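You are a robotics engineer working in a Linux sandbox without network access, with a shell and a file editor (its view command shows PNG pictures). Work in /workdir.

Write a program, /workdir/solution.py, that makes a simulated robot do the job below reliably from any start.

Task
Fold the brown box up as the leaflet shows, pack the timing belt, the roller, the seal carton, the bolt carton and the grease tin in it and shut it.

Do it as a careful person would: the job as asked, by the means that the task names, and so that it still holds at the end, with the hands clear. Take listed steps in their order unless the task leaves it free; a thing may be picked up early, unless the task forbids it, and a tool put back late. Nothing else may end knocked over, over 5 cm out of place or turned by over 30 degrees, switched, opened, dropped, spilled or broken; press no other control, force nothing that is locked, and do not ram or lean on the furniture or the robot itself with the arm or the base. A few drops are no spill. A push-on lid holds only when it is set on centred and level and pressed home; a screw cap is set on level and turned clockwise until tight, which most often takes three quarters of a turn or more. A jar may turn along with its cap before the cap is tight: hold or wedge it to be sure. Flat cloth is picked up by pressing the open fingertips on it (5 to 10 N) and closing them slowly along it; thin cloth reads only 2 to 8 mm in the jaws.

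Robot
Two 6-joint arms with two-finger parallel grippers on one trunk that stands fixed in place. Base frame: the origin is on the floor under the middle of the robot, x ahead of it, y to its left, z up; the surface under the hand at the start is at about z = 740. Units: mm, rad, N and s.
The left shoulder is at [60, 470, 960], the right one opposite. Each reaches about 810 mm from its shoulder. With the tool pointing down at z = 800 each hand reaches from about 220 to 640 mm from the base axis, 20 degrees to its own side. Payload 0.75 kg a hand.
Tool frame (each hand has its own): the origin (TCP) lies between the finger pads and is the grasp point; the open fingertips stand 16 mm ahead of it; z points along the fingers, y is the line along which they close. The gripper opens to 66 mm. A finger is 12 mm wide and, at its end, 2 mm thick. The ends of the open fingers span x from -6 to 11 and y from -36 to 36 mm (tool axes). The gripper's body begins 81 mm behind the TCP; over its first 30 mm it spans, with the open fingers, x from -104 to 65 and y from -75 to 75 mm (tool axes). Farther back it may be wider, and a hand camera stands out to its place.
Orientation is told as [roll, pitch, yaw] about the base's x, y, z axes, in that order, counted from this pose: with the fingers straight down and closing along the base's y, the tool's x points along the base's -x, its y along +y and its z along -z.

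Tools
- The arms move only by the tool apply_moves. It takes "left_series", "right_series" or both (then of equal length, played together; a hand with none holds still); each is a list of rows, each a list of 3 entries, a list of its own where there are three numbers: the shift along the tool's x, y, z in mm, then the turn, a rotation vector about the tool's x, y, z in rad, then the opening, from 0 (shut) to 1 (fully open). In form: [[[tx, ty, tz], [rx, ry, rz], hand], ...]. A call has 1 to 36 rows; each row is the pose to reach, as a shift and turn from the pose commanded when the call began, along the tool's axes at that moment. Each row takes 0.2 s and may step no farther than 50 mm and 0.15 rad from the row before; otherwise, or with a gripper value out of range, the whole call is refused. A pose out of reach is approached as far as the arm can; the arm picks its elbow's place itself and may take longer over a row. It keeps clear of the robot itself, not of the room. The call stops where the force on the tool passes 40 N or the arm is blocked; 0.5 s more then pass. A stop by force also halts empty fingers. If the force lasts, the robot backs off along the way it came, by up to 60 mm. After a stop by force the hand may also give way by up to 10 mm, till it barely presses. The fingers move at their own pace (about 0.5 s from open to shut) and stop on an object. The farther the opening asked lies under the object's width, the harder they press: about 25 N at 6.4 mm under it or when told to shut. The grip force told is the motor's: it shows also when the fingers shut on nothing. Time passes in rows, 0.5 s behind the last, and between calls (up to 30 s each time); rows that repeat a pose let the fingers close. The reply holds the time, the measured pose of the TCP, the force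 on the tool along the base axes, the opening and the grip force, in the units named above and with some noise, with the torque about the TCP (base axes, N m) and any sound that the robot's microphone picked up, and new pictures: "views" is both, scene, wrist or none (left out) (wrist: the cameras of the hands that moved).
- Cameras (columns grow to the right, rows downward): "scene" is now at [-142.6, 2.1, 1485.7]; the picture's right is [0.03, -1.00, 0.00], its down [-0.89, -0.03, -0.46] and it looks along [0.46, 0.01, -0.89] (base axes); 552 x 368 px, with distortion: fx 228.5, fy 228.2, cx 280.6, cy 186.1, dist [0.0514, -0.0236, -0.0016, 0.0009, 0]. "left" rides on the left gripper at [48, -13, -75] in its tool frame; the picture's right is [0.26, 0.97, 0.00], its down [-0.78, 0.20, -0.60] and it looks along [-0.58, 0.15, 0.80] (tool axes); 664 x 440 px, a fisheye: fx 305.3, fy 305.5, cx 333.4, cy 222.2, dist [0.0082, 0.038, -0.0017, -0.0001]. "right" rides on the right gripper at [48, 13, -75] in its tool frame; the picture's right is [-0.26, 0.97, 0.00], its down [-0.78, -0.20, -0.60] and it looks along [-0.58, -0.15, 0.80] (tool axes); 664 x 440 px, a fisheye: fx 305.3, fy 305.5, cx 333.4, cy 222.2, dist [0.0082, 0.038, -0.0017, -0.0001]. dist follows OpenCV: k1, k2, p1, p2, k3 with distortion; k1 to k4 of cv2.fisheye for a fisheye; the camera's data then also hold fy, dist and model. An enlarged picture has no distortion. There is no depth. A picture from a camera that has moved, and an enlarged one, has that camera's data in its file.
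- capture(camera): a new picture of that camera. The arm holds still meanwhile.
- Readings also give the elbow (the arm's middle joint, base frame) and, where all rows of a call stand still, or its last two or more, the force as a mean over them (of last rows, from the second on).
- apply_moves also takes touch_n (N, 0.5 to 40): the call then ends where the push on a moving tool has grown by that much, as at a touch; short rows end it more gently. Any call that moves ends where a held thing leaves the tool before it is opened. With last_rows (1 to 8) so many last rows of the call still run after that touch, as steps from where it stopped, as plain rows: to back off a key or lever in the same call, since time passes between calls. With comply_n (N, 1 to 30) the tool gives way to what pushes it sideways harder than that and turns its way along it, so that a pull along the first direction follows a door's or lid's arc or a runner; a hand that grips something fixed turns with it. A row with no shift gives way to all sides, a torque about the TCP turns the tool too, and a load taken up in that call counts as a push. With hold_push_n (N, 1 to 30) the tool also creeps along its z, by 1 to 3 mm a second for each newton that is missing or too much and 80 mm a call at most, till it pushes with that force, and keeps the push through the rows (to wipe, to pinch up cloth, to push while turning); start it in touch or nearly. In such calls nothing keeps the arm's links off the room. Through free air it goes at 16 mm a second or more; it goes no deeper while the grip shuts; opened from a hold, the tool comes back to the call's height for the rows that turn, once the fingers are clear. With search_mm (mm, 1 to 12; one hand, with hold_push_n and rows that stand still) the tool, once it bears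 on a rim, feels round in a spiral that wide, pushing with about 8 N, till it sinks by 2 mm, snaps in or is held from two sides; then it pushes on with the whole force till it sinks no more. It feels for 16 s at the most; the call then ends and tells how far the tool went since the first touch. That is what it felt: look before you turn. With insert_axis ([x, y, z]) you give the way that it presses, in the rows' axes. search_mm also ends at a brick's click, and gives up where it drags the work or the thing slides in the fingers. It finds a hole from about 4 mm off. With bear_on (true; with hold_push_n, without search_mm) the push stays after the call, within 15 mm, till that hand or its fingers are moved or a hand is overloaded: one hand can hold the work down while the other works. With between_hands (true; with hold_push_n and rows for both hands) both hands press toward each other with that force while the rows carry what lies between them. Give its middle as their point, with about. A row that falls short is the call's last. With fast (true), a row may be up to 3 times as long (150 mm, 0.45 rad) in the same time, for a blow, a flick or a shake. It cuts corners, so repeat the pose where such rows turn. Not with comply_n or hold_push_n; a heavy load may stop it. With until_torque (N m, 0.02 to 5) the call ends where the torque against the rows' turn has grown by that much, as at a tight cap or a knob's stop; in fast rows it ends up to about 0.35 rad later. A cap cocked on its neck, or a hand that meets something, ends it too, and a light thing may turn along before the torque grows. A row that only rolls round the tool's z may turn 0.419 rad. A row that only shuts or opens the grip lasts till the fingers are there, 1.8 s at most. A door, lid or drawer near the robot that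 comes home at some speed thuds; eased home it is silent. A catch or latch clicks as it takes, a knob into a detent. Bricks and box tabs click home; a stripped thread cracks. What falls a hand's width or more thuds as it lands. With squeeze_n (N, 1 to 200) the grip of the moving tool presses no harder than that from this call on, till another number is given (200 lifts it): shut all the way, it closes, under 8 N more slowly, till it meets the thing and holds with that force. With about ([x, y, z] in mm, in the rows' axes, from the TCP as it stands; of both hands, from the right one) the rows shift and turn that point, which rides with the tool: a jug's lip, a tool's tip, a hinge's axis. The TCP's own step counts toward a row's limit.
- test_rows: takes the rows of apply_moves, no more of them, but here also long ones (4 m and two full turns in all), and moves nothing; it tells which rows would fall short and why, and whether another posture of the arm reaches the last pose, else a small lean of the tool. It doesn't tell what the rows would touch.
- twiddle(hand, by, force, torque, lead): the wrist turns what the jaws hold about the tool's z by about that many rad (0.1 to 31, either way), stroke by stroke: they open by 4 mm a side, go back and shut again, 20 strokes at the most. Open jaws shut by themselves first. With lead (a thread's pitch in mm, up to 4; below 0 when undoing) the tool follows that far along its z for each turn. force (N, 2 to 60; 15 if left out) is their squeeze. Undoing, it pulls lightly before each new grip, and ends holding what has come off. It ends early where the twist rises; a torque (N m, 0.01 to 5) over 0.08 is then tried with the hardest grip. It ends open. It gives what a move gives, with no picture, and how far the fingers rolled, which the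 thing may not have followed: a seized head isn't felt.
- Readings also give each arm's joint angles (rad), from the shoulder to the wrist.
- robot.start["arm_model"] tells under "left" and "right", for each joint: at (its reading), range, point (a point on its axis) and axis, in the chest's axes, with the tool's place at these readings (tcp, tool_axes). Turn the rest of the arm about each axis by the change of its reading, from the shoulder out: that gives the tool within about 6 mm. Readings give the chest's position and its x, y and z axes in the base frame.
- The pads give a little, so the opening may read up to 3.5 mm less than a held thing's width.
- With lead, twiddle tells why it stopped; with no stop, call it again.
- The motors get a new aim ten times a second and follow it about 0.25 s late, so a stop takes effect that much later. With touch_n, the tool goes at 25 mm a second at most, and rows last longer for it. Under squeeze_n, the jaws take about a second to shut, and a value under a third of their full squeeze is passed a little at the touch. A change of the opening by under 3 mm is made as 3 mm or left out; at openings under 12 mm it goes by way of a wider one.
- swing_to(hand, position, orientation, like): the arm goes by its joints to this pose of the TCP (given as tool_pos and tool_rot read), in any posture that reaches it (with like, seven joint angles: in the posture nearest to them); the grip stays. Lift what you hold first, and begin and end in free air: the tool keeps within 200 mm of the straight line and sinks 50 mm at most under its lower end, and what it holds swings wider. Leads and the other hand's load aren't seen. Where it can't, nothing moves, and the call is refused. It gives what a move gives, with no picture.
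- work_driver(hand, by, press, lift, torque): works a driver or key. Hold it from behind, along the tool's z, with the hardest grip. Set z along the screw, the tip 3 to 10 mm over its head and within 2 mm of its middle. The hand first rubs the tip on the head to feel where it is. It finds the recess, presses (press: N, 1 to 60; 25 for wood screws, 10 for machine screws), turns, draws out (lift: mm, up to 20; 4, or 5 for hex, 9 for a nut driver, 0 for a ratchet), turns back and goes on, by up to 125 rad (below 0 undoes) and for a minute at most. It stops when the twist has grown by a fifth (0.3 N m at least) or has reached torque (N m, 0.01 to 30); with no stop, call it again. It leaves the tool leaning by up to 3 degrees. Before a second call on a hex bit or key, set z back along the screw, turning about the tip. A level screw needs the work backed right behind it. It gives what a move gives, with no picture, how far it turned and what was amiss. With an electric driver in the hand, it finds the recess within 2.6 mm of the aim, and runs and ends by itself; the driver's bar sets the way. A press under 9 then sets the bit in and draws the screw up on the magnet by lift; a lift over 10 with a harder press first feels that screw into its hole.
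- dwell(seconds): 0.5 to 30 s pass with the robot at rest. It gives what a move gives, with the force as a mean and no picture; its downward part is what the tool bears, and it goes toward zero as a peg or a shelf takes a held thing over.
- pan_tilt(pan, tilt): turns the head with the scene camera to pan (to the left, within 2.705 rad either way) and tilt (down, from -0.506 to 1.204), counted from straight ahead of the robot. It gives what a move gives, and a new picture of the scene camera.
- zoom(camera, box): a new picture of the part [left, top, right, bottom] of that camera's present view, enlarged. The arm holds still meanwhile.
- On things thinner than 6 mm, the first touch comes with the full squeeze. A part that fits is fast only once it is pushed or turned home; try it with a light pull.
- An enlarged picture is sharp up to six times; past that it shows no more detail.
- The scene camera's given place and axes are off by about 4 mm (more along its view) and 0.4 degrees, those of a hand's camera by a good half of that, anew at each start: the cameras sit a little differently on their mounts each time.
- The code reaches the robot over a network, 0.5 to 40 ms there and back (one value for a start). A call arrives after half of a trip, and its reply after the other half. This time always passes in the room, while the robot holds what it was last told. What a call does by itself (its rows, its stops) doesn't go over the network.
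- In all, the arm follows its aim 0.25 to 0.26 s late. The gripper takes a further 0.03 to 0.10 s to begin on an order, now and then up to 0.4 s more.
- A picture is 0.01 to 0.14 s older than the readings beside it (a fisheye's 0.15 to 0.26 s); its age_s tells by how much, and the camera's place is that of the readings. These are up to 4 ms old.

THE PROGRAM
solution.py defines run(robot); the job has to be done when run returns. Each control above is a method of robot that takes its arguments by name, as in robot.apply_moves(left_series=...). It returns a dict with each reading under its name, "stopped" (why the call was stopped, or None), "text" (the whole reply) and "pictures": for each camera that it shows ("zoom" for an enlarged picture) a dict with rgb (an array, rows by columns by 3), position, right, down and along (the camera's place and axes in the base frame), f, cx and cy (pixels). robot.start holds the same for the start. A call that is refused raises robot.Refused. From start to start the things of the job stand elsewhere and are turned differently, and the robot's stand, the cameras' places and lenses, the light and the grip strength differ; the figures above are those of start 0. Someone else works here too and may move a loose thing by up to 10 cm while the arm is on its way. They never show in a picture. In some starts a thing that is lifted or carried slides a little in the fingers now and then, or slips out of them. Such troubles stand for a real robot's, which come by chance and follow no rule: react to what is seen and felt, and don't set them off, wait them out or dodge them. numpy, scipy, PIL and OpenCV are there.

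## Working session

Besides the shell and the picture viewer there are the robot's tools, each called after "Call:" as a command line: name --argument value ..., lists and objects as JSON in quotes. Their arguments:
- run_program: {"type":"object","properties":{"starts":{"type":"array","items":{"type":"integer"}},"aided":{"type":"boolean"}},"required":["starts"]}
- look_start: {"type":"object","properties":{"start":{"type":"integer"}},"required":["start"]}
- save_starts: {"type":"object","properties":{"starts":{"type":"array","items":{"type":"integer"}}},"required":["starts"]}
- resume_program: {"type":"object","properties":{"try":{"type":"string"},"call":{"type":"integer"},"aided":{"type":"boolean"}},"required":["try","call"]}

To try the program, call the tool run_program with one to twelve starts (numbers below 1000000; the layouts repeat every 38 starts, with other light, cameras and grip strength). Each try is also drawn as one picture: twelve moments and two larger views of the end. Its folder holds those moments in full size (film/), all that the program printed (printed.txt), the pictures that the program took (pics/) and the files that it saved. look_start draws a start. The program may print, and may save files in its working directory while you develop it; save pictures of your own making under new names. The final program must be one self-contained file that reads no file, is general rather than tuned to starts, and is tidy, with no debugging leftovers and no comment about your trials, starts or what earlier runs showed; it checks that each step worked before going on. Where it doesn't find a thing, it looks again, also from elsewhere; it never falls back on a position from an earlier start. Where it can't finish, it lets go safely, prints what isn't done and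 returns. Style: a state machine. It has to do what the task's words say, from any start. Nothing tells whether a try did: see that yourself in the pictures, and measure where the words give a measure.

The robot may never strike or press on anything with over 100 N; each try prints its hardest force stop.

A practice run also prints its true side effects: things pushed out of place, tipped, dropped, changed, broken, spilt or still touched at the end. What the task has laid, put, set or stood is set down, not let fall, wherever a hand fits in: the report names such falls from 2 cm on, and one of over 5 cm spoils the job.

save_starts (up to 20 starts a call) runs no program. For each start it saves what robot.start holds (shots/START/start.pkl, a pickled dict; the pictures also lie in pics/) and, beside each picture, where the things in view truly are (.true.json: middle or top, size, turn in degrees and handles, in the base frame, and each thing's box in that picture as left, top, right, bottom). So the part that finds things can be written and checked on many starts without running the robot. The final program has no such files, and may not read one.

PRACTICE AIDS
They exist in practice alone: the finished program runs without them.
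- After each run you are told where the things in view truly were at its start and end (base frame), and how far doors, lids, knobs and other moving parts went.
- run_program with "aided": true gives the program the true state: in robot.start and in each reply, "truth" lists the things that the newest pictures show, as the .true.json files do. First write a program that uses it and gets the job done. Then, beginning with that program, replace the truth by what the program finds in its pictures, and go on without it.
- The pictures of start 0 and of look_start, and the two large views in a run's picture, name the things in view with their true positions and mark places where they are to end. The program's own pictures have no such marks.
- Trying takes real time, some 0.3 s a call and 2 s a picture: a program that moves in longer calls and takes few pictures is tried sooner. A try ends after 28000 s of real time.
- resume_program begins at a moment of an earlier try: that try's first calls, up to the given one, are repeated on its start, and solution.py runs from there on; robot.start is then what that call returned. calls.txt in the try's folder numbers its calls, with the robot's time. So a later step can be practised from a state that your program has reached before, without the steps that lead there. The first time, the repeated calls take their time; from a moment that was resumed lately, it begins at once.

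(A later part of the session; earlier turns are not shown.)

View /workdir/dev/sheet_173.png

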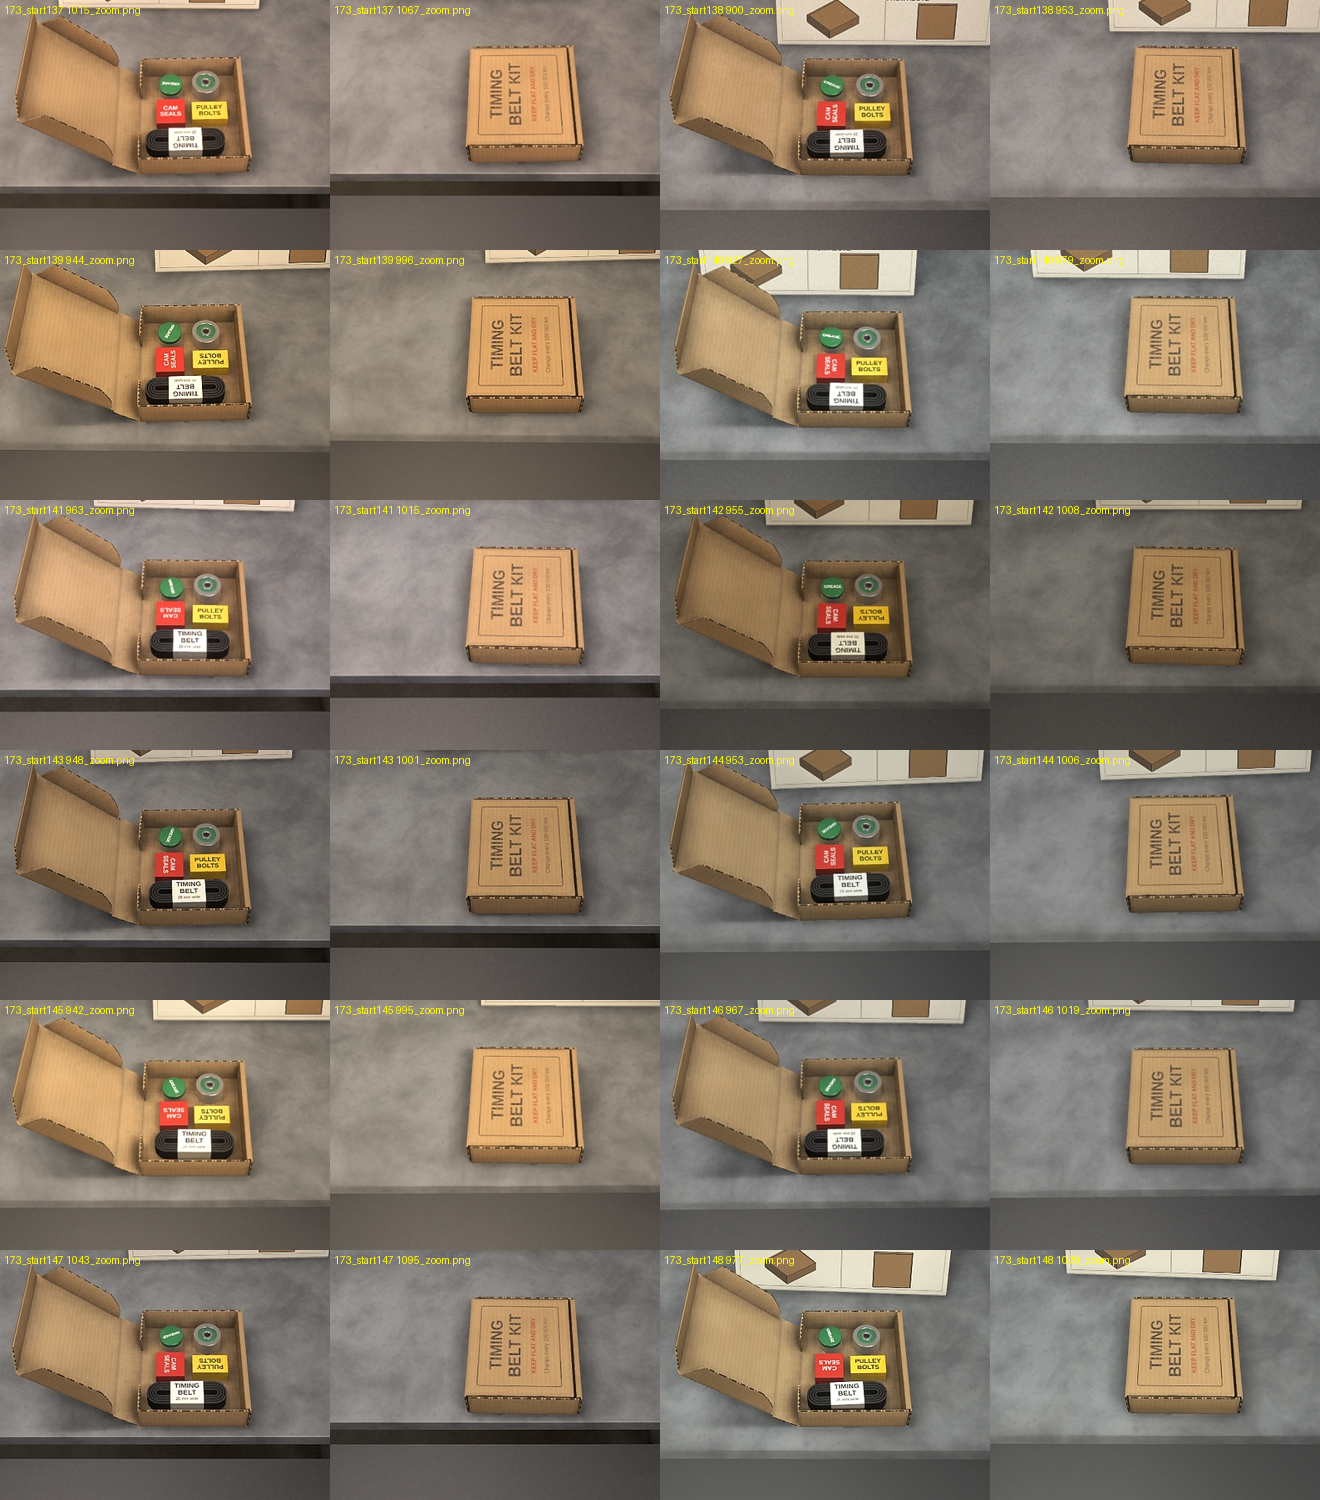

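Call:
run_program --starts '[187,188,189,190,191,192,193,194,195,196,197,198]'

```text
start 187: the program ran to its end; ended at 1795 s after 940 calls; force stops 0; side effects: none; picture: runs/174_start187/film.png
truly, at the start (base frame, mm): brown box middle [367.0, -89.0, 741.0], turned 18.0 degrees; timing belt middle [422.0, -440.0, 753.0], turned -18.0 degrees; brown box inside top [366.0, -88.0, 743.0], turned 18.0 degrees; roller middle [298.0, -421.0, 753.0], turned 69.0 degrees; seal carton middle [447.0, 288.0, 751.0], turned -12.0 degrees; bolt carton middle [543.0, 237.0, 752.0], turned 152.0 degrees; grease tin middle [718.0, 226.0, 752.0], turned -92.0 degrees; brown box lid middle [298.0, 126.0, 741.0], turned to -0.0 degrees (shut 90.0, open 0.0); brown box right lid wing middle [408.0, 164.0, 741.0], turned to 0.0 degrees (shut 90.0, open 0.0); brown box front wall middle [402.0, -200.0, 741.0], turned to -0.0 degrees (shut 90.0, open 0.0); brown box wall top middle [410.0, -226.0, 741.0], turned to -0.0 degrees (shut 90.0, open 0.0); brown box lid flap middle [266.0, 227.0, 741.0], turned to 0.0 degrees (shut 90.0, open 0.0); brown box inner wall middle [418.0, -251.0, 741.0], turned to -0.0 degrees (shut 90.0, open 0.0); brown box back wall middle [332.0, 21.0, 741.0], turned to -0.0 degrees (shut 90.0, open 0.0); brown box left front ear middle [283.0, -239.0, 741.0], turned to -0.0 degrees (shut 90.0, open 0.0); brown box left lid wing middle [187.0, 94.0, 741.0], turned to 0.0 degrees (shut 90.0, open 0.0)
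truly, at the end (base frame, mm): brown box middle [380.0, -20.0, 741.0], turned 0.0 degrees; brown box inside top [380.0, -19.0, 743.0], turned 0.0 degrees; grease tin middle [445.0, 17.0, 755.0], turned -62.0 degrees; vice jaw middle [233.0, -830.0, 950.0], slid to -0.0 (shut 0.0, open 80.0); vice screw bar middle [158.0, -830.0, 926.0], turned to -0.0 degrees (shut 0.0, open 200.0); scrap tray middle [475.0, 660.0, 753.0], turned -90.0 degrees
truly, parts that move: brown box lid turns from 90 (shut) to 0 (open) degrees: -0 at the start, -0.4 to 92.8 on the way, 92.8 at the end; brown box right lid wing turns from 90 (shut) to 0 (open) degrees: 0 at the start, 0 to 160.7 on the way, 90.7 at the end; brown box front wall turns from 90 (shut) to 0 (open) degrees: -0 at the start, -0.2 to 90.7 on the way, 89.4 at the end; brown box wall top turns from 90 (shut) to 0 (open) degrees: -0 at the start, -0.1 to 95.1 on the way, 90.8 at the end; brown box lid flap turns from 90 (shut) to 0 (open) degrees: 0 at the start, 0 to 109.1 on the way, 86.8 at the end; brown box inner wall turns from 90 (shut) to 0 (open) degrees: -0 at the start, -0.7 to 134.5 on the way, 88.4 at the end; brown box back wall turns from 90 (shut) to 0 (open) degrees: -0 at the start, -0.6 to 90.5 on the way, 87.4 at the end; brown box left front ear turns from 90 (shut) to 0 (open) degrees: -0 at the start, -69 to 148.9 on the way, 89.6 at the end
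The box is folded, packed and shut.

start 188: the program ran to its end; ended at 22 s after 22 calls; force stops 0; side effects: none; picture: runs/174_start188/film.png
truly, at the start (base frame, mm): brown box middle [391.0, -202.0, 741.0], turned -7.0 degrees; timing belt middle [538.0, -569.0, 753.0], turned -77.0 degrees; brown box inside top [392.0, -200.0, 743.0], turned -7.0 degrees; roller middle [419.0, -463.0, 753.0], turned 9.0 degrees; seal carton middle [385.0, 229.0, 751.0], turned -95.0 degrees; bolt carton middle [386.0, 317.0, 752.0], turned 109.0 degrees; grease tin middle [540.0, 199.0, 752.0], turned 140.0 degrees; brown box left lid wing middle [306.0, 40.0, 741.0], turned to 0.0 degrees (shut 90.0, open 0.0); brown box lid middle [421.0, 22.0, 741.0], turned to 0.0 degrees (shut 90.0, open 0.0); brown box lid flap middle [434.0, 127.0, 741.0], turned to 0.0 degrees (shut 90.0, open 0.0); brown box left back ear middle [282.0, -72.0, 741.0], turned to 0.0 degrees (shut 90.0, open 0.0); brown box back wall middle [406.0, -87.0, 741.0], turned to -0.0 degrees (shut 90.0, open 0.0); brown box right lid wing middle [536.0, 10.0, 741.0], turned to 0.0 degrees (shut 90.0, open 0.0); brown box wall top middle [373.0, -344.0, 741.0], turned to -0.0 degrees (shut 90.0, open 0.0); brown box inner wall middle [370.0, -371.0, 741.0], turned to 0.0 degrees (shut 90.0, open 0.0); brown box front wall middle [377.0, -317.0, 741.0], turned to -0.0 degrees (shut 90.0, open 0.0)
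truly, at the end (base frame, mm): brown box middle [391.0, -202.0, 741.0], turned -7.0 degrees; timing belt middle [538.0, -569.0, 753.0], turned -77.0 degrees; brown box inside top [392.0, -200.0, 743.0], turned -7.0 degrees; roller middle [419.0, -463.0, 753.0], turned 9.0 degrees; seal carton middle [385.0, 229.0, 751.0], turned -95.0 degrees; bolt carton middle [386.0, 317.0, 752.0], turned 109.0 degrees; grease tin middle [540.0, 199.0, 752.0], turned 140.0 degrees; brown box inner wall middle [370.0, -371.0, 741.0], turned to 0.0 degrees (shut 90.0, open 0.0); brown box wall top middle [373.0, -344.0, 741.0], turned to -0.0 degrees (shut 90.0, open 0.0); brown box left front ear middle [252.0, -302.0, 741.0], turned to -0.0 degrees (shut 90.0, open 0.0); brown box front wall middle [377.0, -317.0, 741.0], turned to -0.0 degrees (shut 90.0, open 0.0); scrap tray middle [475.0, 610.0, 753.0], turned -90.0 degrees; vice jaw middle [233.0, -880.0, 950.0], slid to -0.0 (shut 0.0, open 80.0); brown box right front ear middle [501.0, -335.0, 741.0], turned to -0.0 degrees (shut 90.0, open 0.0); vice screw bar middle [158.0, -880.0, 926.0], turned to -0.0 degrees (shut 0.0, open 200.0); brown box left side middle [267.0, -186.0, 741.0], turned to 0.0 degrees (shut 90.0, open 0.0)
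truly, parts that move: brown box left lid wing turns from 90 (shut) to 0 (open) degrees: 0 at the start, 0 to 0 on the way, 0 at the end; brown box lid turns from 90 (shut) to 0 (open) degrees: 0 at the start, 0 to 0 on the way, 0 at the end; brown box lid flap turns from 90 (shut) to 0 (open) degrees: 0 at the start, 0 to 0 on the way, 0 at the end; brown box left back ear turns from 90 (shut) to 0 (open) degrees: 0 at the start, 0 to 0 on the way, 0 at the end; brown box back wall turns from 90 (shut) to 0 (open) degrees: -0 at the start, -0 to -0 on the way, -0 at the end; brown box right lid wing turns from 90 (shut) to 0 (open) degrees: 0 at the start, 0 to 0 on the way, 0 at the end; brown box wall top turns from 90 (shut) to 0 (open) degrees: -0 at the start, -0 to -0 on the way, -0 at the end; brown box inner wall turns from 90 (shut) to 0 (open) degrees: 0 at the start, 0 to 0 on the way, 0 at the end
Failed to survey the table: the blank is not in view.
Failed to survey the table: the blank is not in view.
Failed to survey the table: the blank is not in view.
Failed to survey the table: the blank is not in view.
Failed to survey the table: the blank is not in view.
Failed to survey the table: the blank is not in view.
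Failed to survey the table: the blank is not in view.
Failed to survey the table: the blank is not in view.
Failed to survey the table: the blank is not in view.
Not done: survey the table, calibrate the arms, raise the far side, raise the near side, fold the near back ear in, fold the near front ear in, fold the far back ear in, fold the far front ear in, bend the inner wall, lock the front wall, raise the far wing, raise the near wing, raise the flap, slide the box between the hands, raise the lid, pack the timing belt, pack the roller, pack the seal carton, pack the bolt carton, pack the grease tin, shut the box.

start 189: the program ran to its end; ended at 1841 s after 970 calls; force stops 0; side effects: none; picture: runs/174_start189/film.png
truly, at the start (base frame, mm): brown box middle [363.0, -47.0, 741.0], turned 36.0 degrees; timing belt middle [634.0, -298.0, 753.0], turned -6.0 degrees; brown box inside top [362.0, -46.0, 743.0], turned 36.0 degrees; roller middle [399.0, -382.0, 753.0], turned -77.0 degrees; seal carton middle [299.0, 372.0, 751.0], turned 113.0 degrees; bolt carton middle [570.0, 272.0, 752.0], turned -138.0 degrees; grease tin middle [519.0, 346.0, 752.0], turned -99.0 degrees; brown box right back ear middle [396.0, 120.0, 741.0], turned to 0.0 degrees (shut 90.0, open 0.0); brown box right lid wing middle [320.0, 206.0, 741.0], turned to 0.0 degrees (shut 90.0, open 0.0); brown box front wall middle [431.0, -141.0, 741.0], turned to -0.0 degrees (shut 90.0, open 0.0); brown box left front ear middle [331.0, -216.0, 741.0], turned to -0.0 degrees (shut 90.0, open 0.0); brown box wall top middle [447.0, -163.0, 741.0], turned to -0.0 degrees (shut 90.0, open 0.0); brown box inner wall middle [463.0, -184.0, 741.0], turned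 to 0.0 degrees (shut 90.0, open 0.0); brown box back wall middle [294.0, 46.0, 741.0], turned to -0.0 degrees (shut 90.0, open 0.0); brown box left side middle [261.0, -122.0, 741.0], turned to 0.0 degrees (shut 90.0, open 0.0); brown box right side middle [464.0, 27.0, 741.0], turned to 0.0 degrees (shut 90.0, open 0.0)
truly, at the end (base frame, mm): brown box middle [379.0, -21.0, 741.0], turned 0.0 degrees; brown box inside top [379.0, -20.0, 743.0], turned 0.0 degrees; grease tin middle [444.0, 15.0, 755.0], turned 18.0 degrees; vice jaw middle [183.0, -780.0, 950.0], slid to -0.0 (shut 0.0, open 80.0); scrap tray middle [425.0, 710.0, 753.0], turned -90.0 degrees
truly, parts that move: brown box right back ear turns from 90 (shut) to 0 (open) degrees: 0 at the start, -77.4 to 157.5 on the way, 89.4 at the end; brown box right lid wing turns from 90 (shut) to 0 (open) degrees: 0 at the start, 0 to 159.5 on the way, 87.7 at the end; brown box front wall turns from 90 (shut) to 0 (open) degrees: -0 at the start, -0.2 to 90.6 on the way, 89.4 at the end; brown box left front ear turns from 90 (shut) to 0 (open) degrees: -0 at the start, -67.1 to 144.5 on the way, 89.6 at the end; brown box wall top turns from 90 (shut) to 0 (open) degrees: -0 at the start, -0.1 to 97.4 on the way, 92.5 at the end; brown box inner wall turns from 90 (shut) to 0 (open) degrees: 0 at the start, 0 to 109.8 on the way, 86.7 at the end; brown box back wall turns from 90 (shut) to 0 (open) degrees: -0 at the start, -0.2 to 90.5 on the way, 87.3 at the end; brown box left side turns from 90 (shut) to 0 (open) degrees: 0 at the start, 0 to 157 on the way, 89.5 at the end
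The box is folded, packed and shut.

start 190: the program ran to its end; ended at 1804 s after 944 calls; force stops 1, the hardest at 40 N; side effects: none; picture: runs/174_start190/film.png
truly, at the start (base frame, mm): brown box middle [386.0, -140.0, 741.0], turned -10.0 degrees; timing belt middle [377.0, -413.0, 753.0], turned -6.0 degrees; brown box inside top [387.0, -138.0, 743.0], turned -10.0 degrees; roller middle [679.0, -340.0, 753.0], turned 98.0 degrees; seal carton middle [429.0, 380.0, 751.0], turned -71.0 degrees; bolt carton middle [488.0, 258.0, 752.0], turned 88.0 degrees; grease tin middle [315.0, 238.0, 752.0], turned 60.0 degrees; brown box left lid wing middle [312.0, 106.0, 741.0], turned to 0.0 degrees (shut 90.0, open 0.0); brown box left side middle [263.0, -118.0, 741.0], turned to 0.0 degrees (shut 90.0, open 0.0); brown box lid middle [426.0, 83.0, 741.0], turned to 0.0 degrees (shut 90.0, open 0.0); brown box left front ear middle [242.0, -234.0, 741.0], turned to -0.0 degrees (shut 90.0, open 0.0); brown box front wall middle [366.0, -254.0, 741.0], turned to -0.0 degrees (shut 90.0, open 0.0); brown box left back ear middle [283.0, -5.0, 741.0], turned to 0.0 degrees (shut 90.0, open 0.0); brown box lid flap middle [444.0, 187.0, 741.0], turned to 0.0 degrees (shut 90.0, open 0.0); brown box wall top middle [362.0, -281.0, 741.0], turned to -0.0 degrees (shut 90.0, open 0.0); brown box back wall middle [406.0, -26.0, 741.0], turned to -0.0 degrees (shut 90.0, open 0.0)
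truly, at the end (base frame, mm): brown box middle [378.0, -23.0, 741.0], turned 0.0 degrees; brown box inside top [378.0, -21.0, 743.0], turned 0.0 degrees; grease tin middle [441.0, 17.0, 755.0], turned -123.0 degrees; vice jaw middle [233.0, -830.0, 950.0], slid to -0.0 (shut 0.0, open 80.0); vice screw bar middle [158.0, -830.0, 926.0], turned to -0.0 degrees (shut 0.0, open 200.0); scrap tray middle [475.0, 660.0, 753.0], turned -90.0 degrees
truly, parts that move: brown box left lid wing turns from 90 (shut) to 0 (open) degrees: 0 at the start, 0 to 160.9 on the way, 89.4 at the end; brown box left side turns from 90 (shut) to 0 (open) degrees: 0 at the start, 0 to 157.1 on the way, 89.7 at the end; brown box lid turns from 90 (shut) to 0 (open) degrees: 0 at the start, -0.3 to 92.8 on the way, 92.8 at the end; brown box left front ear turns from 90 (shut) to 0 (open) degrees: -0 at the start, -67.2 to 147.7 on the way, 89.6 at the end; brown box front wall turns from 90 (shut) to 0 (open) degrees: -0 at the start, -0.2 to 90.6 on the way, 89.4 at the end; brown box left back ear turns from 90 (shut) to 0 (open) degrees: 0 at the start, -67.1 to 159.1 on the way, 89.4 at the end; brown box lid flap turns from 90 (shut) to 0 (open) degrees: 0 at the start, 0 to 107.2 on the way, 86.7 at the end; brown box wall top turns from 90 (shut) to 0 (open) degrees: -0 at the start, -0 to 97.5 on the way, 94.3 at the end
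Failed to raise the near side: a move was stopped: stopped in row 5 (right hand): the force on the tool passed its limit at 40 N (the readings are from after the stop); the commanded pose is now the measured one.
The box is folded, packed and shut.

start 191: the program ran to its end; ended at 1726 s after 920 calls; force stops 0; side effects: none; picture: runs/174_start191/film.png
truly, at the start (base frame, mm): brown box middle [422.0, -105.0, 741.0], turned -4.0 degrees; timing belt middle [437.0, -501.0, 753.0], turned -66.0 degrees; brown box inside top [422.0, -104.0, 743.0], turned -4.0 degrees; roller middle [279.0, -335.0, 753.0], turned -10.0 degrees; seal carton middle [477.0, 393.0, 751.0], turned 101.0 degrees; bolt carton middle [693.0, 340.0, 752.0], turned -98.0 degrees; grease tin middle [298.0, 277.0, 752.0], turned 91.0 degrees; brown box left lid wing middle [324.0, 132.0, 741.0], turned to 0.0 degrees (shut 90.0, open 0.0); brown box left back ear middle [306.0, 19.0, 741.0], turned to 0.0 degrees (shut 90.0, open 0.0); brown box lid middle [439.0, 120.0, 741.0], turned to 0.0 degrees (shut 90.0, open 0.0); brown box front wall middle [413.0, -221.0, 741.0], turned to -0.0 degrees (shut 90.0, open 0.0); brown box wall top middle [411.0, -248.0, 741.0], turned to -0.0 degrees (shut 90.0, open 0.0); brown box left front ear middle [288.0, -213.0, 741.0], turned to -0.0 degrees (shut 90.0, open 0.0); brown box inner wall middle [409.0, -275.0, 741.0], turned to 0.0 degrees (shut 90.0, open 0.0); brown box back wall middle [431.0, 10.0, 741.0], turned to -0.0 degrees (shut 90.0, open 0.0); brown box lid flap middle [447.0, 226.0, 741.0], turned to 0.0 degrees (shut 90.0, open 0.0)
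truly, at the end (base frame, mm): brown box middle [378.0, -20.0, 741.0], turned 0.0 degrees; brown box inside top [378.0, -18.0, 743.0], turned 0.0 degrees; grease tin middle [439.0, 19.0, 755.0], turned -87.0 degrees; vice jaw middle [233.0, -780.0, 950.0], slid to -0.0 (shut 0.0, open 80.0); vice screw bar middle [158.0, -780.0, 926.0], turned to -0.0 degrees (shut 0.0, open 200.0); scrap tray middle [475.0, 710.0, 753.0], turned -90.0 degrees
truly, parts that move: brown box left lid wing turns from 90 (shut) to 0 (open) degrees: 0 at the start, 0 to 159.5 on the way, 88.5 at the end; brown box left back ear turns from 90 (shut) to 0 (open) degrees: 0 at the start, -70.7 to 157.9 on the way, 89.4 at the end; brown box lid turns from 90 (shut) to 0 (open) degrees: 0 at the start, -1 to 92.8 on the way, 92.8 at the end; brown box front wall turns from 90 (shut) to 0 (open) degrees: -0 at the start, -0.1 to 90.6 on the way, 89.4 at the end; brown box wall top turns from 90 (shut) to 0 (open) degrees: -0 at the start, -0 to 97.2 on the way, 93.5 at the end; brown box left front ear turns from 90 (shut) to 0 (open) degrees: -0 at the start, -70.8 to 163.3 on the way, 89.6 at the end; brown box inner wall turns from 90 (shut) to 0 (open) degrees: 0 at the start, 0 to 110.1 on the way, 85.7 at the end; brown box back wall turns from 90 (shut) to 0 (open) degrees: -0 at the start, -0.2 to 90.5 on the way, 87.3 at the end
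Failed to pack the grease tin: the grease tin is not in the fingers.
The box is folded, packed and shut.

start 192: the program ran to its end; ended at 1871 s after 972 calls; force stops 0; side effects: none; picture: runs/174_start192/film.png
truly, at the start (base frame, mm): brown box middle [450.0, -161.0, 741.0], turned 22.0 degrees; timing belt middle [586.0, -441.0, 753.0], turned 124.0 degrees; brown box inside top [449.0, -160.0, 743.0], turned 22.0 degrees; roller middle [352.0, -389.0, 753.0], turned 175.0 degrees; seal carton middle [553.0, 198.0, 751.0], turned -159.0 degrees; bolt carton middle [350.0, 249.0, 752.0], turned -121.0 degrees; grease tin middle [645.0, 351.0, 752.0], turned 112.0 degrees; brown box left side middle [333.0, -208.0, 741.0], turned to 0.0 degrees (shut 90.0, open 0.0); scrap tray middle [525.0, 660.0, 753.0], turned -90.0 degrees; brown box left front ear middle [377.0, -317.0, 741.0], turned to -0.0 degrees (shut 90.0, open 0.0); brown box left back ear middle [290.0, -101.0, 741.0], turned to 0.0 degrees (shut 90.0, open 0.0); brown box front wall middle [493.0, -269.0, 741.0], turned to -0.0 degrees (shut 90.0, open 0.0); brown box back wall middle [406.0, -54.0, 741.0], turned to -0.0 degrees (shut 90.0, open 0.0); brown box wall top middle [503.0, -294.0, 741.0], turned to -0.0 degrees (shut 90.0, open 0.0); brown box inner wall middle [513.0, -319.0, 741.0], turned to 0.0 degrees (shut 90.0, open 0.0); brown box right side middle [566.0, -114.0, 741.0], turned to 0.0 degrees (shut 90.0, open 0.0)
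truly, at the end (base frame, mm): brown box middle [380.0, -23.0, 741.0], turned 0.0 degrees; brown box inside top [380.0, -21.0, 743.0], turned 0.0 degrees; roller middle [446.0, -50.0, 756.0], turned -6.0 degrees; seal carton middle [383.0, 14.0, 754.0], turned -90.0 degrees; bolt carton middle [383.0, -55.0, 755.0], turned 90.0 degrees; grease tin middle [443.0, 14.0, 755.0], turned 142.0 degrees; vice jaw middle [283.0, -830.0, 950.0], slid to -0.0 (shut 0.0, open 80.0); vice screw bar middle [208.0, -830.0, 926.0], turned to -0.0 degrees (shut 0.0, open 200.0); scrap tray middle [525.0, 660.0, 753.0], turned -90.0 degrees
truly, parts that move: brown box left side turns from 90 (shut) to 0 (open) degrees: 0 at the start, 0 to 160.1 on the way, 89.7 at the end; brown box left front ear turns from 90 (shut) to 0 (open) degrees: -0 at the start, -76 to 146.5 on the way, 89.6 at the end; brown box left back ear turns from 90 (shut) to 0 (open) degrees: 0 at the start, -75.9 to 159.5 on the way, 89.4 at the end; brown box front wall turns from 90 (shut) to 0 (open) degrees: -0 at the start, -0.2 to 90.6 on the way, 89.4 at the end; brown box back wall turns from 90 (shut) to 0 (open) degrees: -0 at the start, -0.2 to 90.5 on the way, 87.4 at the end; brown box wall top turns from 90 (shut) to 0 (open) degrees: -0 at the start, -0.1 to 97.4 on the way, 94 at the end; brown box inner wall turns from 90 (shut) to 0 (open) degrees: 0 at the start, 0 to 109.3 on the way, 85.1 at the end; brown box right side turns from 90 (shut) to 0 (open) degrees: 0 at the start, 0 to 160.5 on the way, 89.7 at the end
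Failed to pack the timing belt: the right hand came down on something.
The box is folded, packed and shut.

start 193: the program ran to its end; ended at 1849 s after 962 calls; force stops 1, the hardest at 40 N; side effects: none; picture: runs/174_start193/film.png
truly, at the start (base frame, mm): brown box middle [471.0, -46.0, 741.0], turned -5.0 degrees; timing belt middle [647.0, -276.0, 753.0], turned -160.0 degrees; brown box inside top [471.0, -44.0, 743.0], turned -5.0 degrees; roller middle [495.0, -353.0, 753.0], turned -121.0 degrees; seal carton middle [696.0, 361.0, 751.0], turned 65.0 degrees; bolt carton middle [570.0, 406.0, 752.0], turned -100.0 degrees; grease tin middle [358.0, 323.0, 752.0], turned 149.0 degrees; brown box left lid wing middle [375.0, 193.0, 741.0], turned to 0.0 degrees (shut 90.0, open 0.0); brown box left back ear middle [355.0, 80.0, 741.0], turned to 0.0 degrees (shut 90.0, open 0.0); brown box lid middle [490.0, 180.0, 741.0], turned to 0.0 degrees (shut 90.0, open 0.0); brown box back wall middle [480.0, 70.0, 741.0], turned to -0.0 degrees (shut 90.0, open 0.0); brown box lid flap middle [499.0, 286.0, 741.0], turned to 0.0 degrees (shut 90.0, open 0.0); brown box left side middle [346.0, -35.0, 741.0], turned to 0.0 degrees (shut 90.0, open 0.0); brown box right lid wing middle [605.0, 173.0, 741.0], turned to 0.0 degrees (shut 90.0, open 0.0); brown box left front ear middle [336.0, -152.0, 741.0], turned to -0.0 degrees (shut 90.0, open 0.0); brown box right back ear middle [605.0, 59.0, 741.0], turned to 0.0 degrees (shut 90.0, open 0.0)
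truly, at the end (base frame, mm): brown box middle [374.0, -23.0, 741.0], turned -1.0 degrees; brown box inside top [374.0, -22.0, 743.0], turned -1.0 degrees; grease tin middle [437.0, 13.0, 755.0], turned -94.0 degrees; vice jaw middle [283.0, -730.0, 950.0], slid to -0.0 (shut 0.0, open 80.0); vice screw bar middle [208.0, -730.0, 926.0], turned to -0.0 degrees (shut 0.0, open 200.0)
truly, parts that move: brown box left lid wing turns from 90 (shut) to 0 (open) degrees: 0 at the start, 0 to 160.5 on the way, 88.8 at the end; brown box left back ear turns from 90 (shut) to 0 (open) degrees: 0 at the start, -71.5 to 158.9 on the way, 89.4 at the end; brown box lid turns from 90 (shut) to 0 (open) degrees: 0 at the start, -0.4 to 92.8 on the way, 92.8 at the end; brown box back wall turns from 90 (shut) to 0 (open) degrees: -0 at the start, -0.2 to 90.5 on the way, 87.3 at the end; brown box lid flap turns from 90 (shut) to 0 (open) degrees: 0 at the start, 0 to 111 on the way, 86.7 at the end; brown box left side turns from 90 (shut) to 0 (open) degrees: 0 at the start, 0 to 158.8 on the way, 89.7 at the end; brown box right lid wing turns from 90 (shut) to 0 (open) degrees: 0 at the start, 0 to 159.7 on the way, 90.9 at the end; brown box left front ear turns from 90 (shut) to 0 (open) degrees: -0 at the start, -71.6 to 147 on the way, 89.6 at the end
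Failed to raise the near side: a move was stopped: stopped in row 5 (right hand): the force on the tool passed its limit at 40 N (the readings are from after the stop); the commanded pose is now the measured one.
Failed to pack the bolt carton: the bolt carton is not where it was.
The box is folded, packed and shut.

start 194: the program ran to its end; ended at 1752 s after 931 calls; force stops 0; side effects: none; picture: runs/174_start194/film.png
truly, at the start (base frame, mm): brown box middle [346.0, -86.0, 741.0], turned -12.0 degrees; timing belt middle [657.0, -327.0, 753.0], turned -144.0 degrees; brown box inside top [346.0, -85.0, 743.0], turned -12.0 degrees; roller middle [399.0, -413.0, 753.0], turned -76.0 degrees; seal carton middle [380.0, 447.0, 751.0], turned 168.0 degrees; bolt carton middle [367.0, 325.0, 752.0], turned 3.0 degrees; grease tin middle [564.0, 351.0, 752.0], turned -109.0 degrees; brown box front wall middle [322.0, -200.0, 741.0], turned to -0.0 degrees (shut 90.0, open 0.0); brown box back wall middle [369.0, 27.0, 741.0], turned to -0.0 degrees (shut 90.0, open 0.0); brown box left side middle [222.0, -61.0, 741.0], turned to 0.0 degrees (shut 90.0, open 0.0); brown box right side middle [469.0, -111.0, 741.0], turned to 0.0 degrees (shut 90.0, open 0.0); brown box lid flap middle [412.0, 239.0, 741.0], turned to 0.0 degrees (shut 90.0, open 0.0); brown box wall top middle [317.0, -227.0, 741.0], turned to -0.0 degrees (shut 90.0, open 0.0); brown box lid middle [391.0, 135.0, 741.0], turned to 0.0 degrees (shut 90.0, open 0.0); brown box left lid wing middle [278.0, 162.0, 741.0], turned to 0.0 degrees (shut 90.0, open 0.0); brown box inner wall middle [312.0, -253.0, 741.0], turned to 0.0 degrees (shut 90.0, open 0.0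)
truly, at the end (base frame, mm): brown box middle [385.0, -19.0, 741.0], turned -1.0 degrees; brown box inside top [385.0, -17.0, 743.0], turned -1.0 degrees; grease tin middle [451.0, 17.0, 755.0], turned -20.0 degrees; vice jaw middle [233.0, -780.0, 950.0], slid to -0.0 (shut 0.0, open 80.0); vice screw bar middle [158.0, -780.0, 926.0], turned to -0.0 degrees (shut 0.0, open 200.0); scrap tray middle [475.0, 710.0, 753.0], turned -90.0 degrees
truly, parts that move: brown box front wall turns from 90 (shut) to 0 (open) degrees: -0 at the start, -0.2 to 90.7 on the way, 89.4 at the end; brown box back wall turns from 90 (shut) to 0 (open) degrees: -0 at the start, -0.2 to 90.5 on the way, 87.4 at the end; brown box left side turns from 90 (shut) to 0 (open) degrees: 0 at the start, 0 to 158.5 on the way, 89.6 at the end; brown box right side turns from 90 (shut) to 0 (open) degrees: 0 at the start, 0 to 160.4 on the way, 89.7 at the end; brown box lid flap turns from 90 (shut) to 0 (open) degrees: 0 at the start, 0 to 106.3 on the way, 86.7 at the end; brown box wall top turns from 90 (shut) to 0 (open) degrees: -0 at the start, -0.1 to 97.4 on the way, 93.7 at the end; brown box lid turns from 90 (shut) to 0 (open) degrees: 0 at the start, -0.4 to 92.9 on the way, 92.9 at the end; brown box left lid wing turns from 90 (shut) to 0 (open) degrees: 0 at the start, 0 to 158.9 on the way, 89.1 at the end
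The box is folded, packed and shut.

start 195: the program ran to its end; ended at 2014 s after 1067 calls; force stops 0; side effects: none; picture: runs/174_start195/film.png
truly, at the start (base frame, mm): brown box middle [308.0, -122.0, 741.0], turned 1.0 degrees; timing belt middle [408.0, -385.0, 753.0], turned -127.0 degrees; brown box inside top [308.0, -120.0, 743.0], turned 1.0 degrees; roller middle [512.0, -302.0, 753.0], turned -93.0 degrees; seal carton middle [299.0, 355.0, 751.0], turned -32.0 degrees; bolt carton middle [604.0, 267.0, 752.0], turned -135.0 degrees; grease tin middle [457.0, 260.0, 752.0], turned -174.0 degrees; brown box lid middle [304.0, 104.0, 741.0], turned to 0.0 degrees (shut 90.0, open 0.0); brown box front wall middle [309.0, -238.0, 741.0], turned to -0.0 degrees (shut 90.0, open 0.0); brown box back wall middle [306.0, -6.0, 741.0], turned to -0.0 degrees (shut 90.0, open 0.0); brown box left lid wing middle [188.0, 106.0, 741.0], turned to 0.0 degrees (shut 90.0, open 0.0); brown box wall top middle [310.0, -265.0, 741.0], turned to -0.0 degrees (shut 90.0, open 0.0); brown box right side middle [433.0, -120.0, 741.0], turned to 0.0 degrees (shut 90.0, open 0.0); brown box lid flap middle [303.0, 210.0, 741.0], turned to 0.0 degrees (shut 90.0, open 0.0); brown box left side middle [182.0, -124.0, 741.0], turned to 0.0 degrees (shut 90.0, open 0.0); brown box left back ear middle [180.0, -9.0, 741.0], turned to 0.0 degrees (shut 90.0, open 0.0)
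truly, at the end (base frame, mm): brown box middle [380.0, -26.0, 741.0], turned -1.0 degrees; brown box inside top [381.0, -24.0, 743.0], turned -1.0 degrees; grease tin middle [445.0, 11.0, 755.0], turned 7.0 degrees; vice jaw middle [133.0, -780.0, 950.0], slid to -0.0 (shut 0.0, open 80.0); scrap tray middle [375.0, 710.0, 753.0], turned -90.0 degrees
truly, parts that move: brown box lid turns from 90 (shut) to 0 (open) degrees: 0 at the start, -0.3 to 92.8 on the way, 92.8 at the end; brown box front wall turns from 90 (shut) to 0 (open) degrees: -0 at the start, -0.2 to 90.8 on the way, 89.4 at the end; brown box back wall turns from 90 (shut) to 0 (open) degrees: -0 at the start, -0.2 to 90.5 on the way, 87.3 at the end; brown box left lid wing turns from 90 (shut) to 0 (open) degrees: 0 at the start, 0 to 165.6 on the way, 89.7 at the end; brown box wall top turns from 90 (shut) to 0 (open) degrees: -0 at the start, -0.1 to 96.3 on the way, 94.1 at the end; brown box right side turns from 90 (shut) to 0 (open) degrees: 0 at the start, 0 to 160.4 on the way, 89.7 at the end; brown box lid flap turns from 90 (shut) to 0 (open) degrees: 0 at the start, 0 to 110.6 on the way, 86.8 at the end; brown box left side turns from 90 (shut) to 0 (open) degrees: 0 at the start, 0 to 158.2 on the way, 89.7 at the end
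The box is folded, packed and shut.

start 196: the program ran to its end; ended at 1851 s after 960 calls; force stops 0; side effects: none; picture: runs/174_start196/film.png
truly, at the start (base frame, mm): brown box middle [462.0, -27.0, 741.0], turned 11.0 degrees; timing belt middle [616.0, -286.0, 753.0], turned 109.0 degrees; brown box inside top [462.0, -25.0, 743.0], turned 11.0 degrees; roller middle [327.0, -289.0, 753.0], turned 152.0 degrees; seal carton middle [423.0, 463.0, 751.0], turned -150.0 degrees; bolt carton middle [667.0, 389.0, 752.0], turned -57.0 degrees; grease tin middle [524.0, 447.0, 752.0], turned 101.0 degrees; vice jaw middle [283.0, -680.0, 950.0], slid to -0.0 (shut 0.0, open 80.0); vice screw bar middle [208.0, -680.0, 926.0], turned to -0.0 degrees (shut 0.0, open 200.0); brown box left lid wing middle [305.0, 177.0, 741.0], turned to 0.0 degrees (shut 90.0, open 0.0); brown box lid middle [420.0, 195.0, 741.0], turned to 0.0 degrees (shut 90.0, open 0.0); brown box lid flap middle [400.0, 300.0, 741.0], turned to 0.0 degrees (shut 90.0, open 0.0); brown box back wall middle [440.0, 87.0, 741.0], turned to -0.0 degrees (shut 90.0, open 0.0); brown box left back ear middle [317.0, 63.0, 741.0], turned to 0.0 degrees (shut 90.0, open 0.0); brown box right lid wing middle [533.0, 220.0, 741.0], turned to 0.0 degrees (shut 90.0, open 0.0); brown box right back ear middle [564.0, 110.0, 741.0], turned to 0.0 degrees (shut 90.0, open 0.0)
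truly, at the end (base frame, mm): brown box middle [378.0, -26.0, 741.0], turned -1.0 degrees; brown box inside top [378.0, -24.0, 743.0], turned -1.0 degrees; grease tin middle [441.0, 12.0, 755.0], turned -140.0 degrees; vice jaw middle [283.0, -680.0, 950.0], slid to -0.0 (shut 0.0, open 80.0); vice screw bar middle [208.0, -680.0, 926.0], turned to -0.0 degrees (shut 0.0, open 200.0)
truly, parts that move: vice jaw slides from 0 (shut) to 80 (open) mm: -0 at the start, -0 to -0 on the way, -0 at the end; vice screw bar turns from 0 (shut) to 200 (open) degrees: -0 at the start, -0 to -0 on the way, -0 at the end; brown box left lid wing turns from 90 (shut) to 0 (open) degrees: 0 at the start, 0 to 160.3 on the way, 88.7 at the end; brown box lid turns from 90 (shut) to 0 (open) degrees: 0 at the start, -0.3 to 92.8 on the way, 92.8 at the end; brown box lid flap turns from 90 (shut) to 0 (open) degrees: 0 at the start, 0 to 108.4 on the way, 86.7 at the end; brown box back wall turns from 90 (shut) to 0 (open) degrees: -0 at the start, -0.2 to 90.5 on the way, 87.4 at the end; brown box left back ear turns from 90 (shut) to 0 (open) degrees: 0 at the start, -70.8 to 159.3 on the way, 89.4 at the end; brown box right lid wing turns from 90 (shut) to 0 (open) degrees: 0 at the start, 0 to 164.8 on the way, 87.8 at the end
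The box is folded, packed and shut.

start 197: the program ran to its end; ended at 1750 s after 938 calls; force stops 0; side effects: none; picture: runs/174_start197/film.png
truly, at the start (base frame, mm): brown box middle [349.0, -81.0, 741.0], turned 11.0 degrees; timing belt middle [383.0, -401.0, 753.0], turned 156.0 degrees; brown box inside top [348.0, -79.0, 743.0], turned 11.0 degrees; roller middle [521.0, -365.0, 753.0], turned -140.0 degrees; seal carton middle [497.0, 331.0, 751.0], turned 178.0 degrees; bolt carton middle [639.0, 281.0, 752.0], turned -27.0 degrees; grease tin middle [379.0, 334.0, 752.0], turned 161.0 degrees; brown box lid middle [306.0, 141.0, 741.0], turned to 0.0 degrees (shut 90.0, open 0.0); brown box front wall middle [370.0, -195.0, 741.0], turned to -0.0 degrees (shut 90.0, open 0.0); brown box wall top middle [375.0, -222.0, 741.0], turned to -0.0 degrees (shut 90.0, open 0.0); brown box inner wall middle [381.0, -248.0, 741.0], turned to 0.0 degrees (shut 90.0, open 0.0); brown box lid flap middle [286.0, 246.0, 741.0], turned to 0.0 degrees (shut 90.0, open 0.0); brown box right lid wing middle [419.0, 166.0, 741.0], turned to 0.0 degrees (shut 90.0, open 0.0); brown box back wall middle [327.0, 33.0, 741.0], turned to -0.0 degrees (shut 90.0, open 0.0); brown box left lid wing middle [192.0, 123.0, 741.0], turned to 0.0 degrees (shut 90.0, open 0.0); brown box left front ear middle [247.0, -220.0, 741.0], turned to -0.0 degrees (shut 90.0, open 0.0)
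truly, at the end (base frame, mm): brown box middle [386.0, -26.0, 741.0], turned 0.0 degrees; brown box inside top [386.0, -24.0, 743.0], turned 0.0 degrees; grease tin middle [451.0, 13.0, 755.0], turned -18.0 degrees; vice jaw middle [183.0, -780.0, 950.0], slid to -0.0 (shut 0.0, open 80.0); scrap tray middle [425.0, 710.0, 753.0], turned -90.0 degrees
truly, parts that move: brown box lid turns from 90 (shut) to 0 (open) degrees: 0 at the start, -0.3 to 92.4 on the way, 92.4 at the end; brown box front wall turns from 90 (shut) to 0 (open) degrees: -0 at the start, -0.2 to 90.6 on the way, 89.4 at the end; brown box wall top turns from 90 (shut) to 0 (open) degrees: -0 at the start, -0 to 91.5 on the way, 89.3 at the end; brown box inner wall turns from 90 (shut) to 0 (open) degrees: 0 at the start, 0 to 132.5 on the way, 89.9 at the end; brown box lid flap turns from 90 (shut) to 0 (open) degrees: 0 at the start, 0 to 108.9 on the way, 87.3 at the end; brown box right lid wing turns from 90 (shut) to 0 (open) degrees: 0 at the start, 0 to 158 on the way, 87.7 at the end; brown box back wall turns from 90 (shut) to 0 (open) degrees: -0 at the start, -0.2 to 90.5 on the way, 87.7 at the end; brown box left lid wing turns from 90 (shut) to 0 (open) degrees: 0 at the start, 0 to 157 on the way, 89 at the end
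The box is folded, packed and shut.

start 198: the program ran to its end; ended at 1737 s after 890 calls; force stops 0; side effects: none; picture: runs/174_start198/film.png
truly, at the start (base frame, mm): brown box middle [440.0, -31.0, 741.0], turned 21.0 degrees; timing belt middle [650.0, -291.0, 753.0], turned 123.0 degrees; brown box inside top [439.0, -29.0, 743.0], turned 21.0 degrees; roller middle [338.0, -337.0, 753.0], turned 136.0 degrees; seal carton middle [572.0, 373.0, 751.0], turned -51.0 degrees; bolt carton middle [411.0, 435.0, 752.0], turned -66.0 degrees; grease tin middle [702.0, 471.0, 752.0], turned 134.0 degrees; brown box left side middle [322.0, -75.0, 741.0], turned to 0.0 degrees (shut 90.0, open 0.0); brown box left back ear middle [282.0, 33.0, 741.0], turned to 0.0 degrees (shut 90.0, open 0.0); brown box left front ear middle [364.0, -185.0, 741.0], turned to -0.0 degrees (shut 90.0, open 0.0); brown box back wall middle [399.0, 78.0, 741.0], turned to -0.0 degrees (shut 90.0, open 0.0); brown box lid middle [360.0, 181.0, 741.0], turned to 0.0 degrees (shut 90.0, open 0.0); brown box front wall middle [481.0, -139.0, 741.0], turned to -0.0 degrees (shut 90.0, open 0.0); brown box lid flap middle [323.0, 280.0, 741.0], turned to 0.0 degrees (shut 90.0, open 0.0); brown box wall top middle [490.0, -165.0, 741.0], turned to -0.0 degrees (shut 90.0, open 0.0); brown box right lid wing middle [467.0, 225.0, 741.0], turned to 0.0 degrees (shut 90.0, open 0.0)
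truly, at the end (base frame, mm): brown box middle [382.0, -18.0, 741.0], turned -1.0 degrees; brown box inside top [382.0, -16.0, 743.0], turned -1.0 degrees; grease tin middle [438.0, 21.0, 755.0], turned 134.0 degrees; vice jaw middle [283.0, -680.0, 950.0], slid to -0.0 (shut 0.0, open 80.0); vice screw bar middle [208.0, -680.0, 926.0], turned to -0.0 degrees (shut 0.0, open 200.0)
truly, parts that move: brown box left side turns from 90 (shut) to 0 (open) degrees: 0 at the start, 0 to 159.6 on the way, 89.7 at the end; brown box left back ear turns from 90 (shut) to 0 (open) degrees: 0 at the start, -74.4 to 159.7 on the way, 89.4 at the end; brown box left front ear turns from 90 (shut) to 0 (open) degrees: -0 at the start, -74.4 to 150.7 on the way, 89.6 at the end; brown box back wall turns from 90 (shut) to 0 (open) degrees: -0 at the start, -0.2 to 90.5 on the way, 87.4 at the end; brown box lid turns from 90 (shut) to 0 (open) degrees: 0 at the start, -0.7 to 92.9 on the way, 92.9 at the end; brown box front wall turns from 90 (shut) to 0 (open) degrees: -0 at the start, -0.2 to 90.6 on the way, 89.4 at the end; brown box lid flap turns from 90 (shut) to 0 (open) degrees: 0 at the start, 0 to 116 on the way, 86.7 at the end; brown box wall top turns from 90 (shut) to 0 (open) degrees: -0 at the start, -0 to 97.5 on the way, 94.1 at the end
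The box is folded, packed and shut.
```

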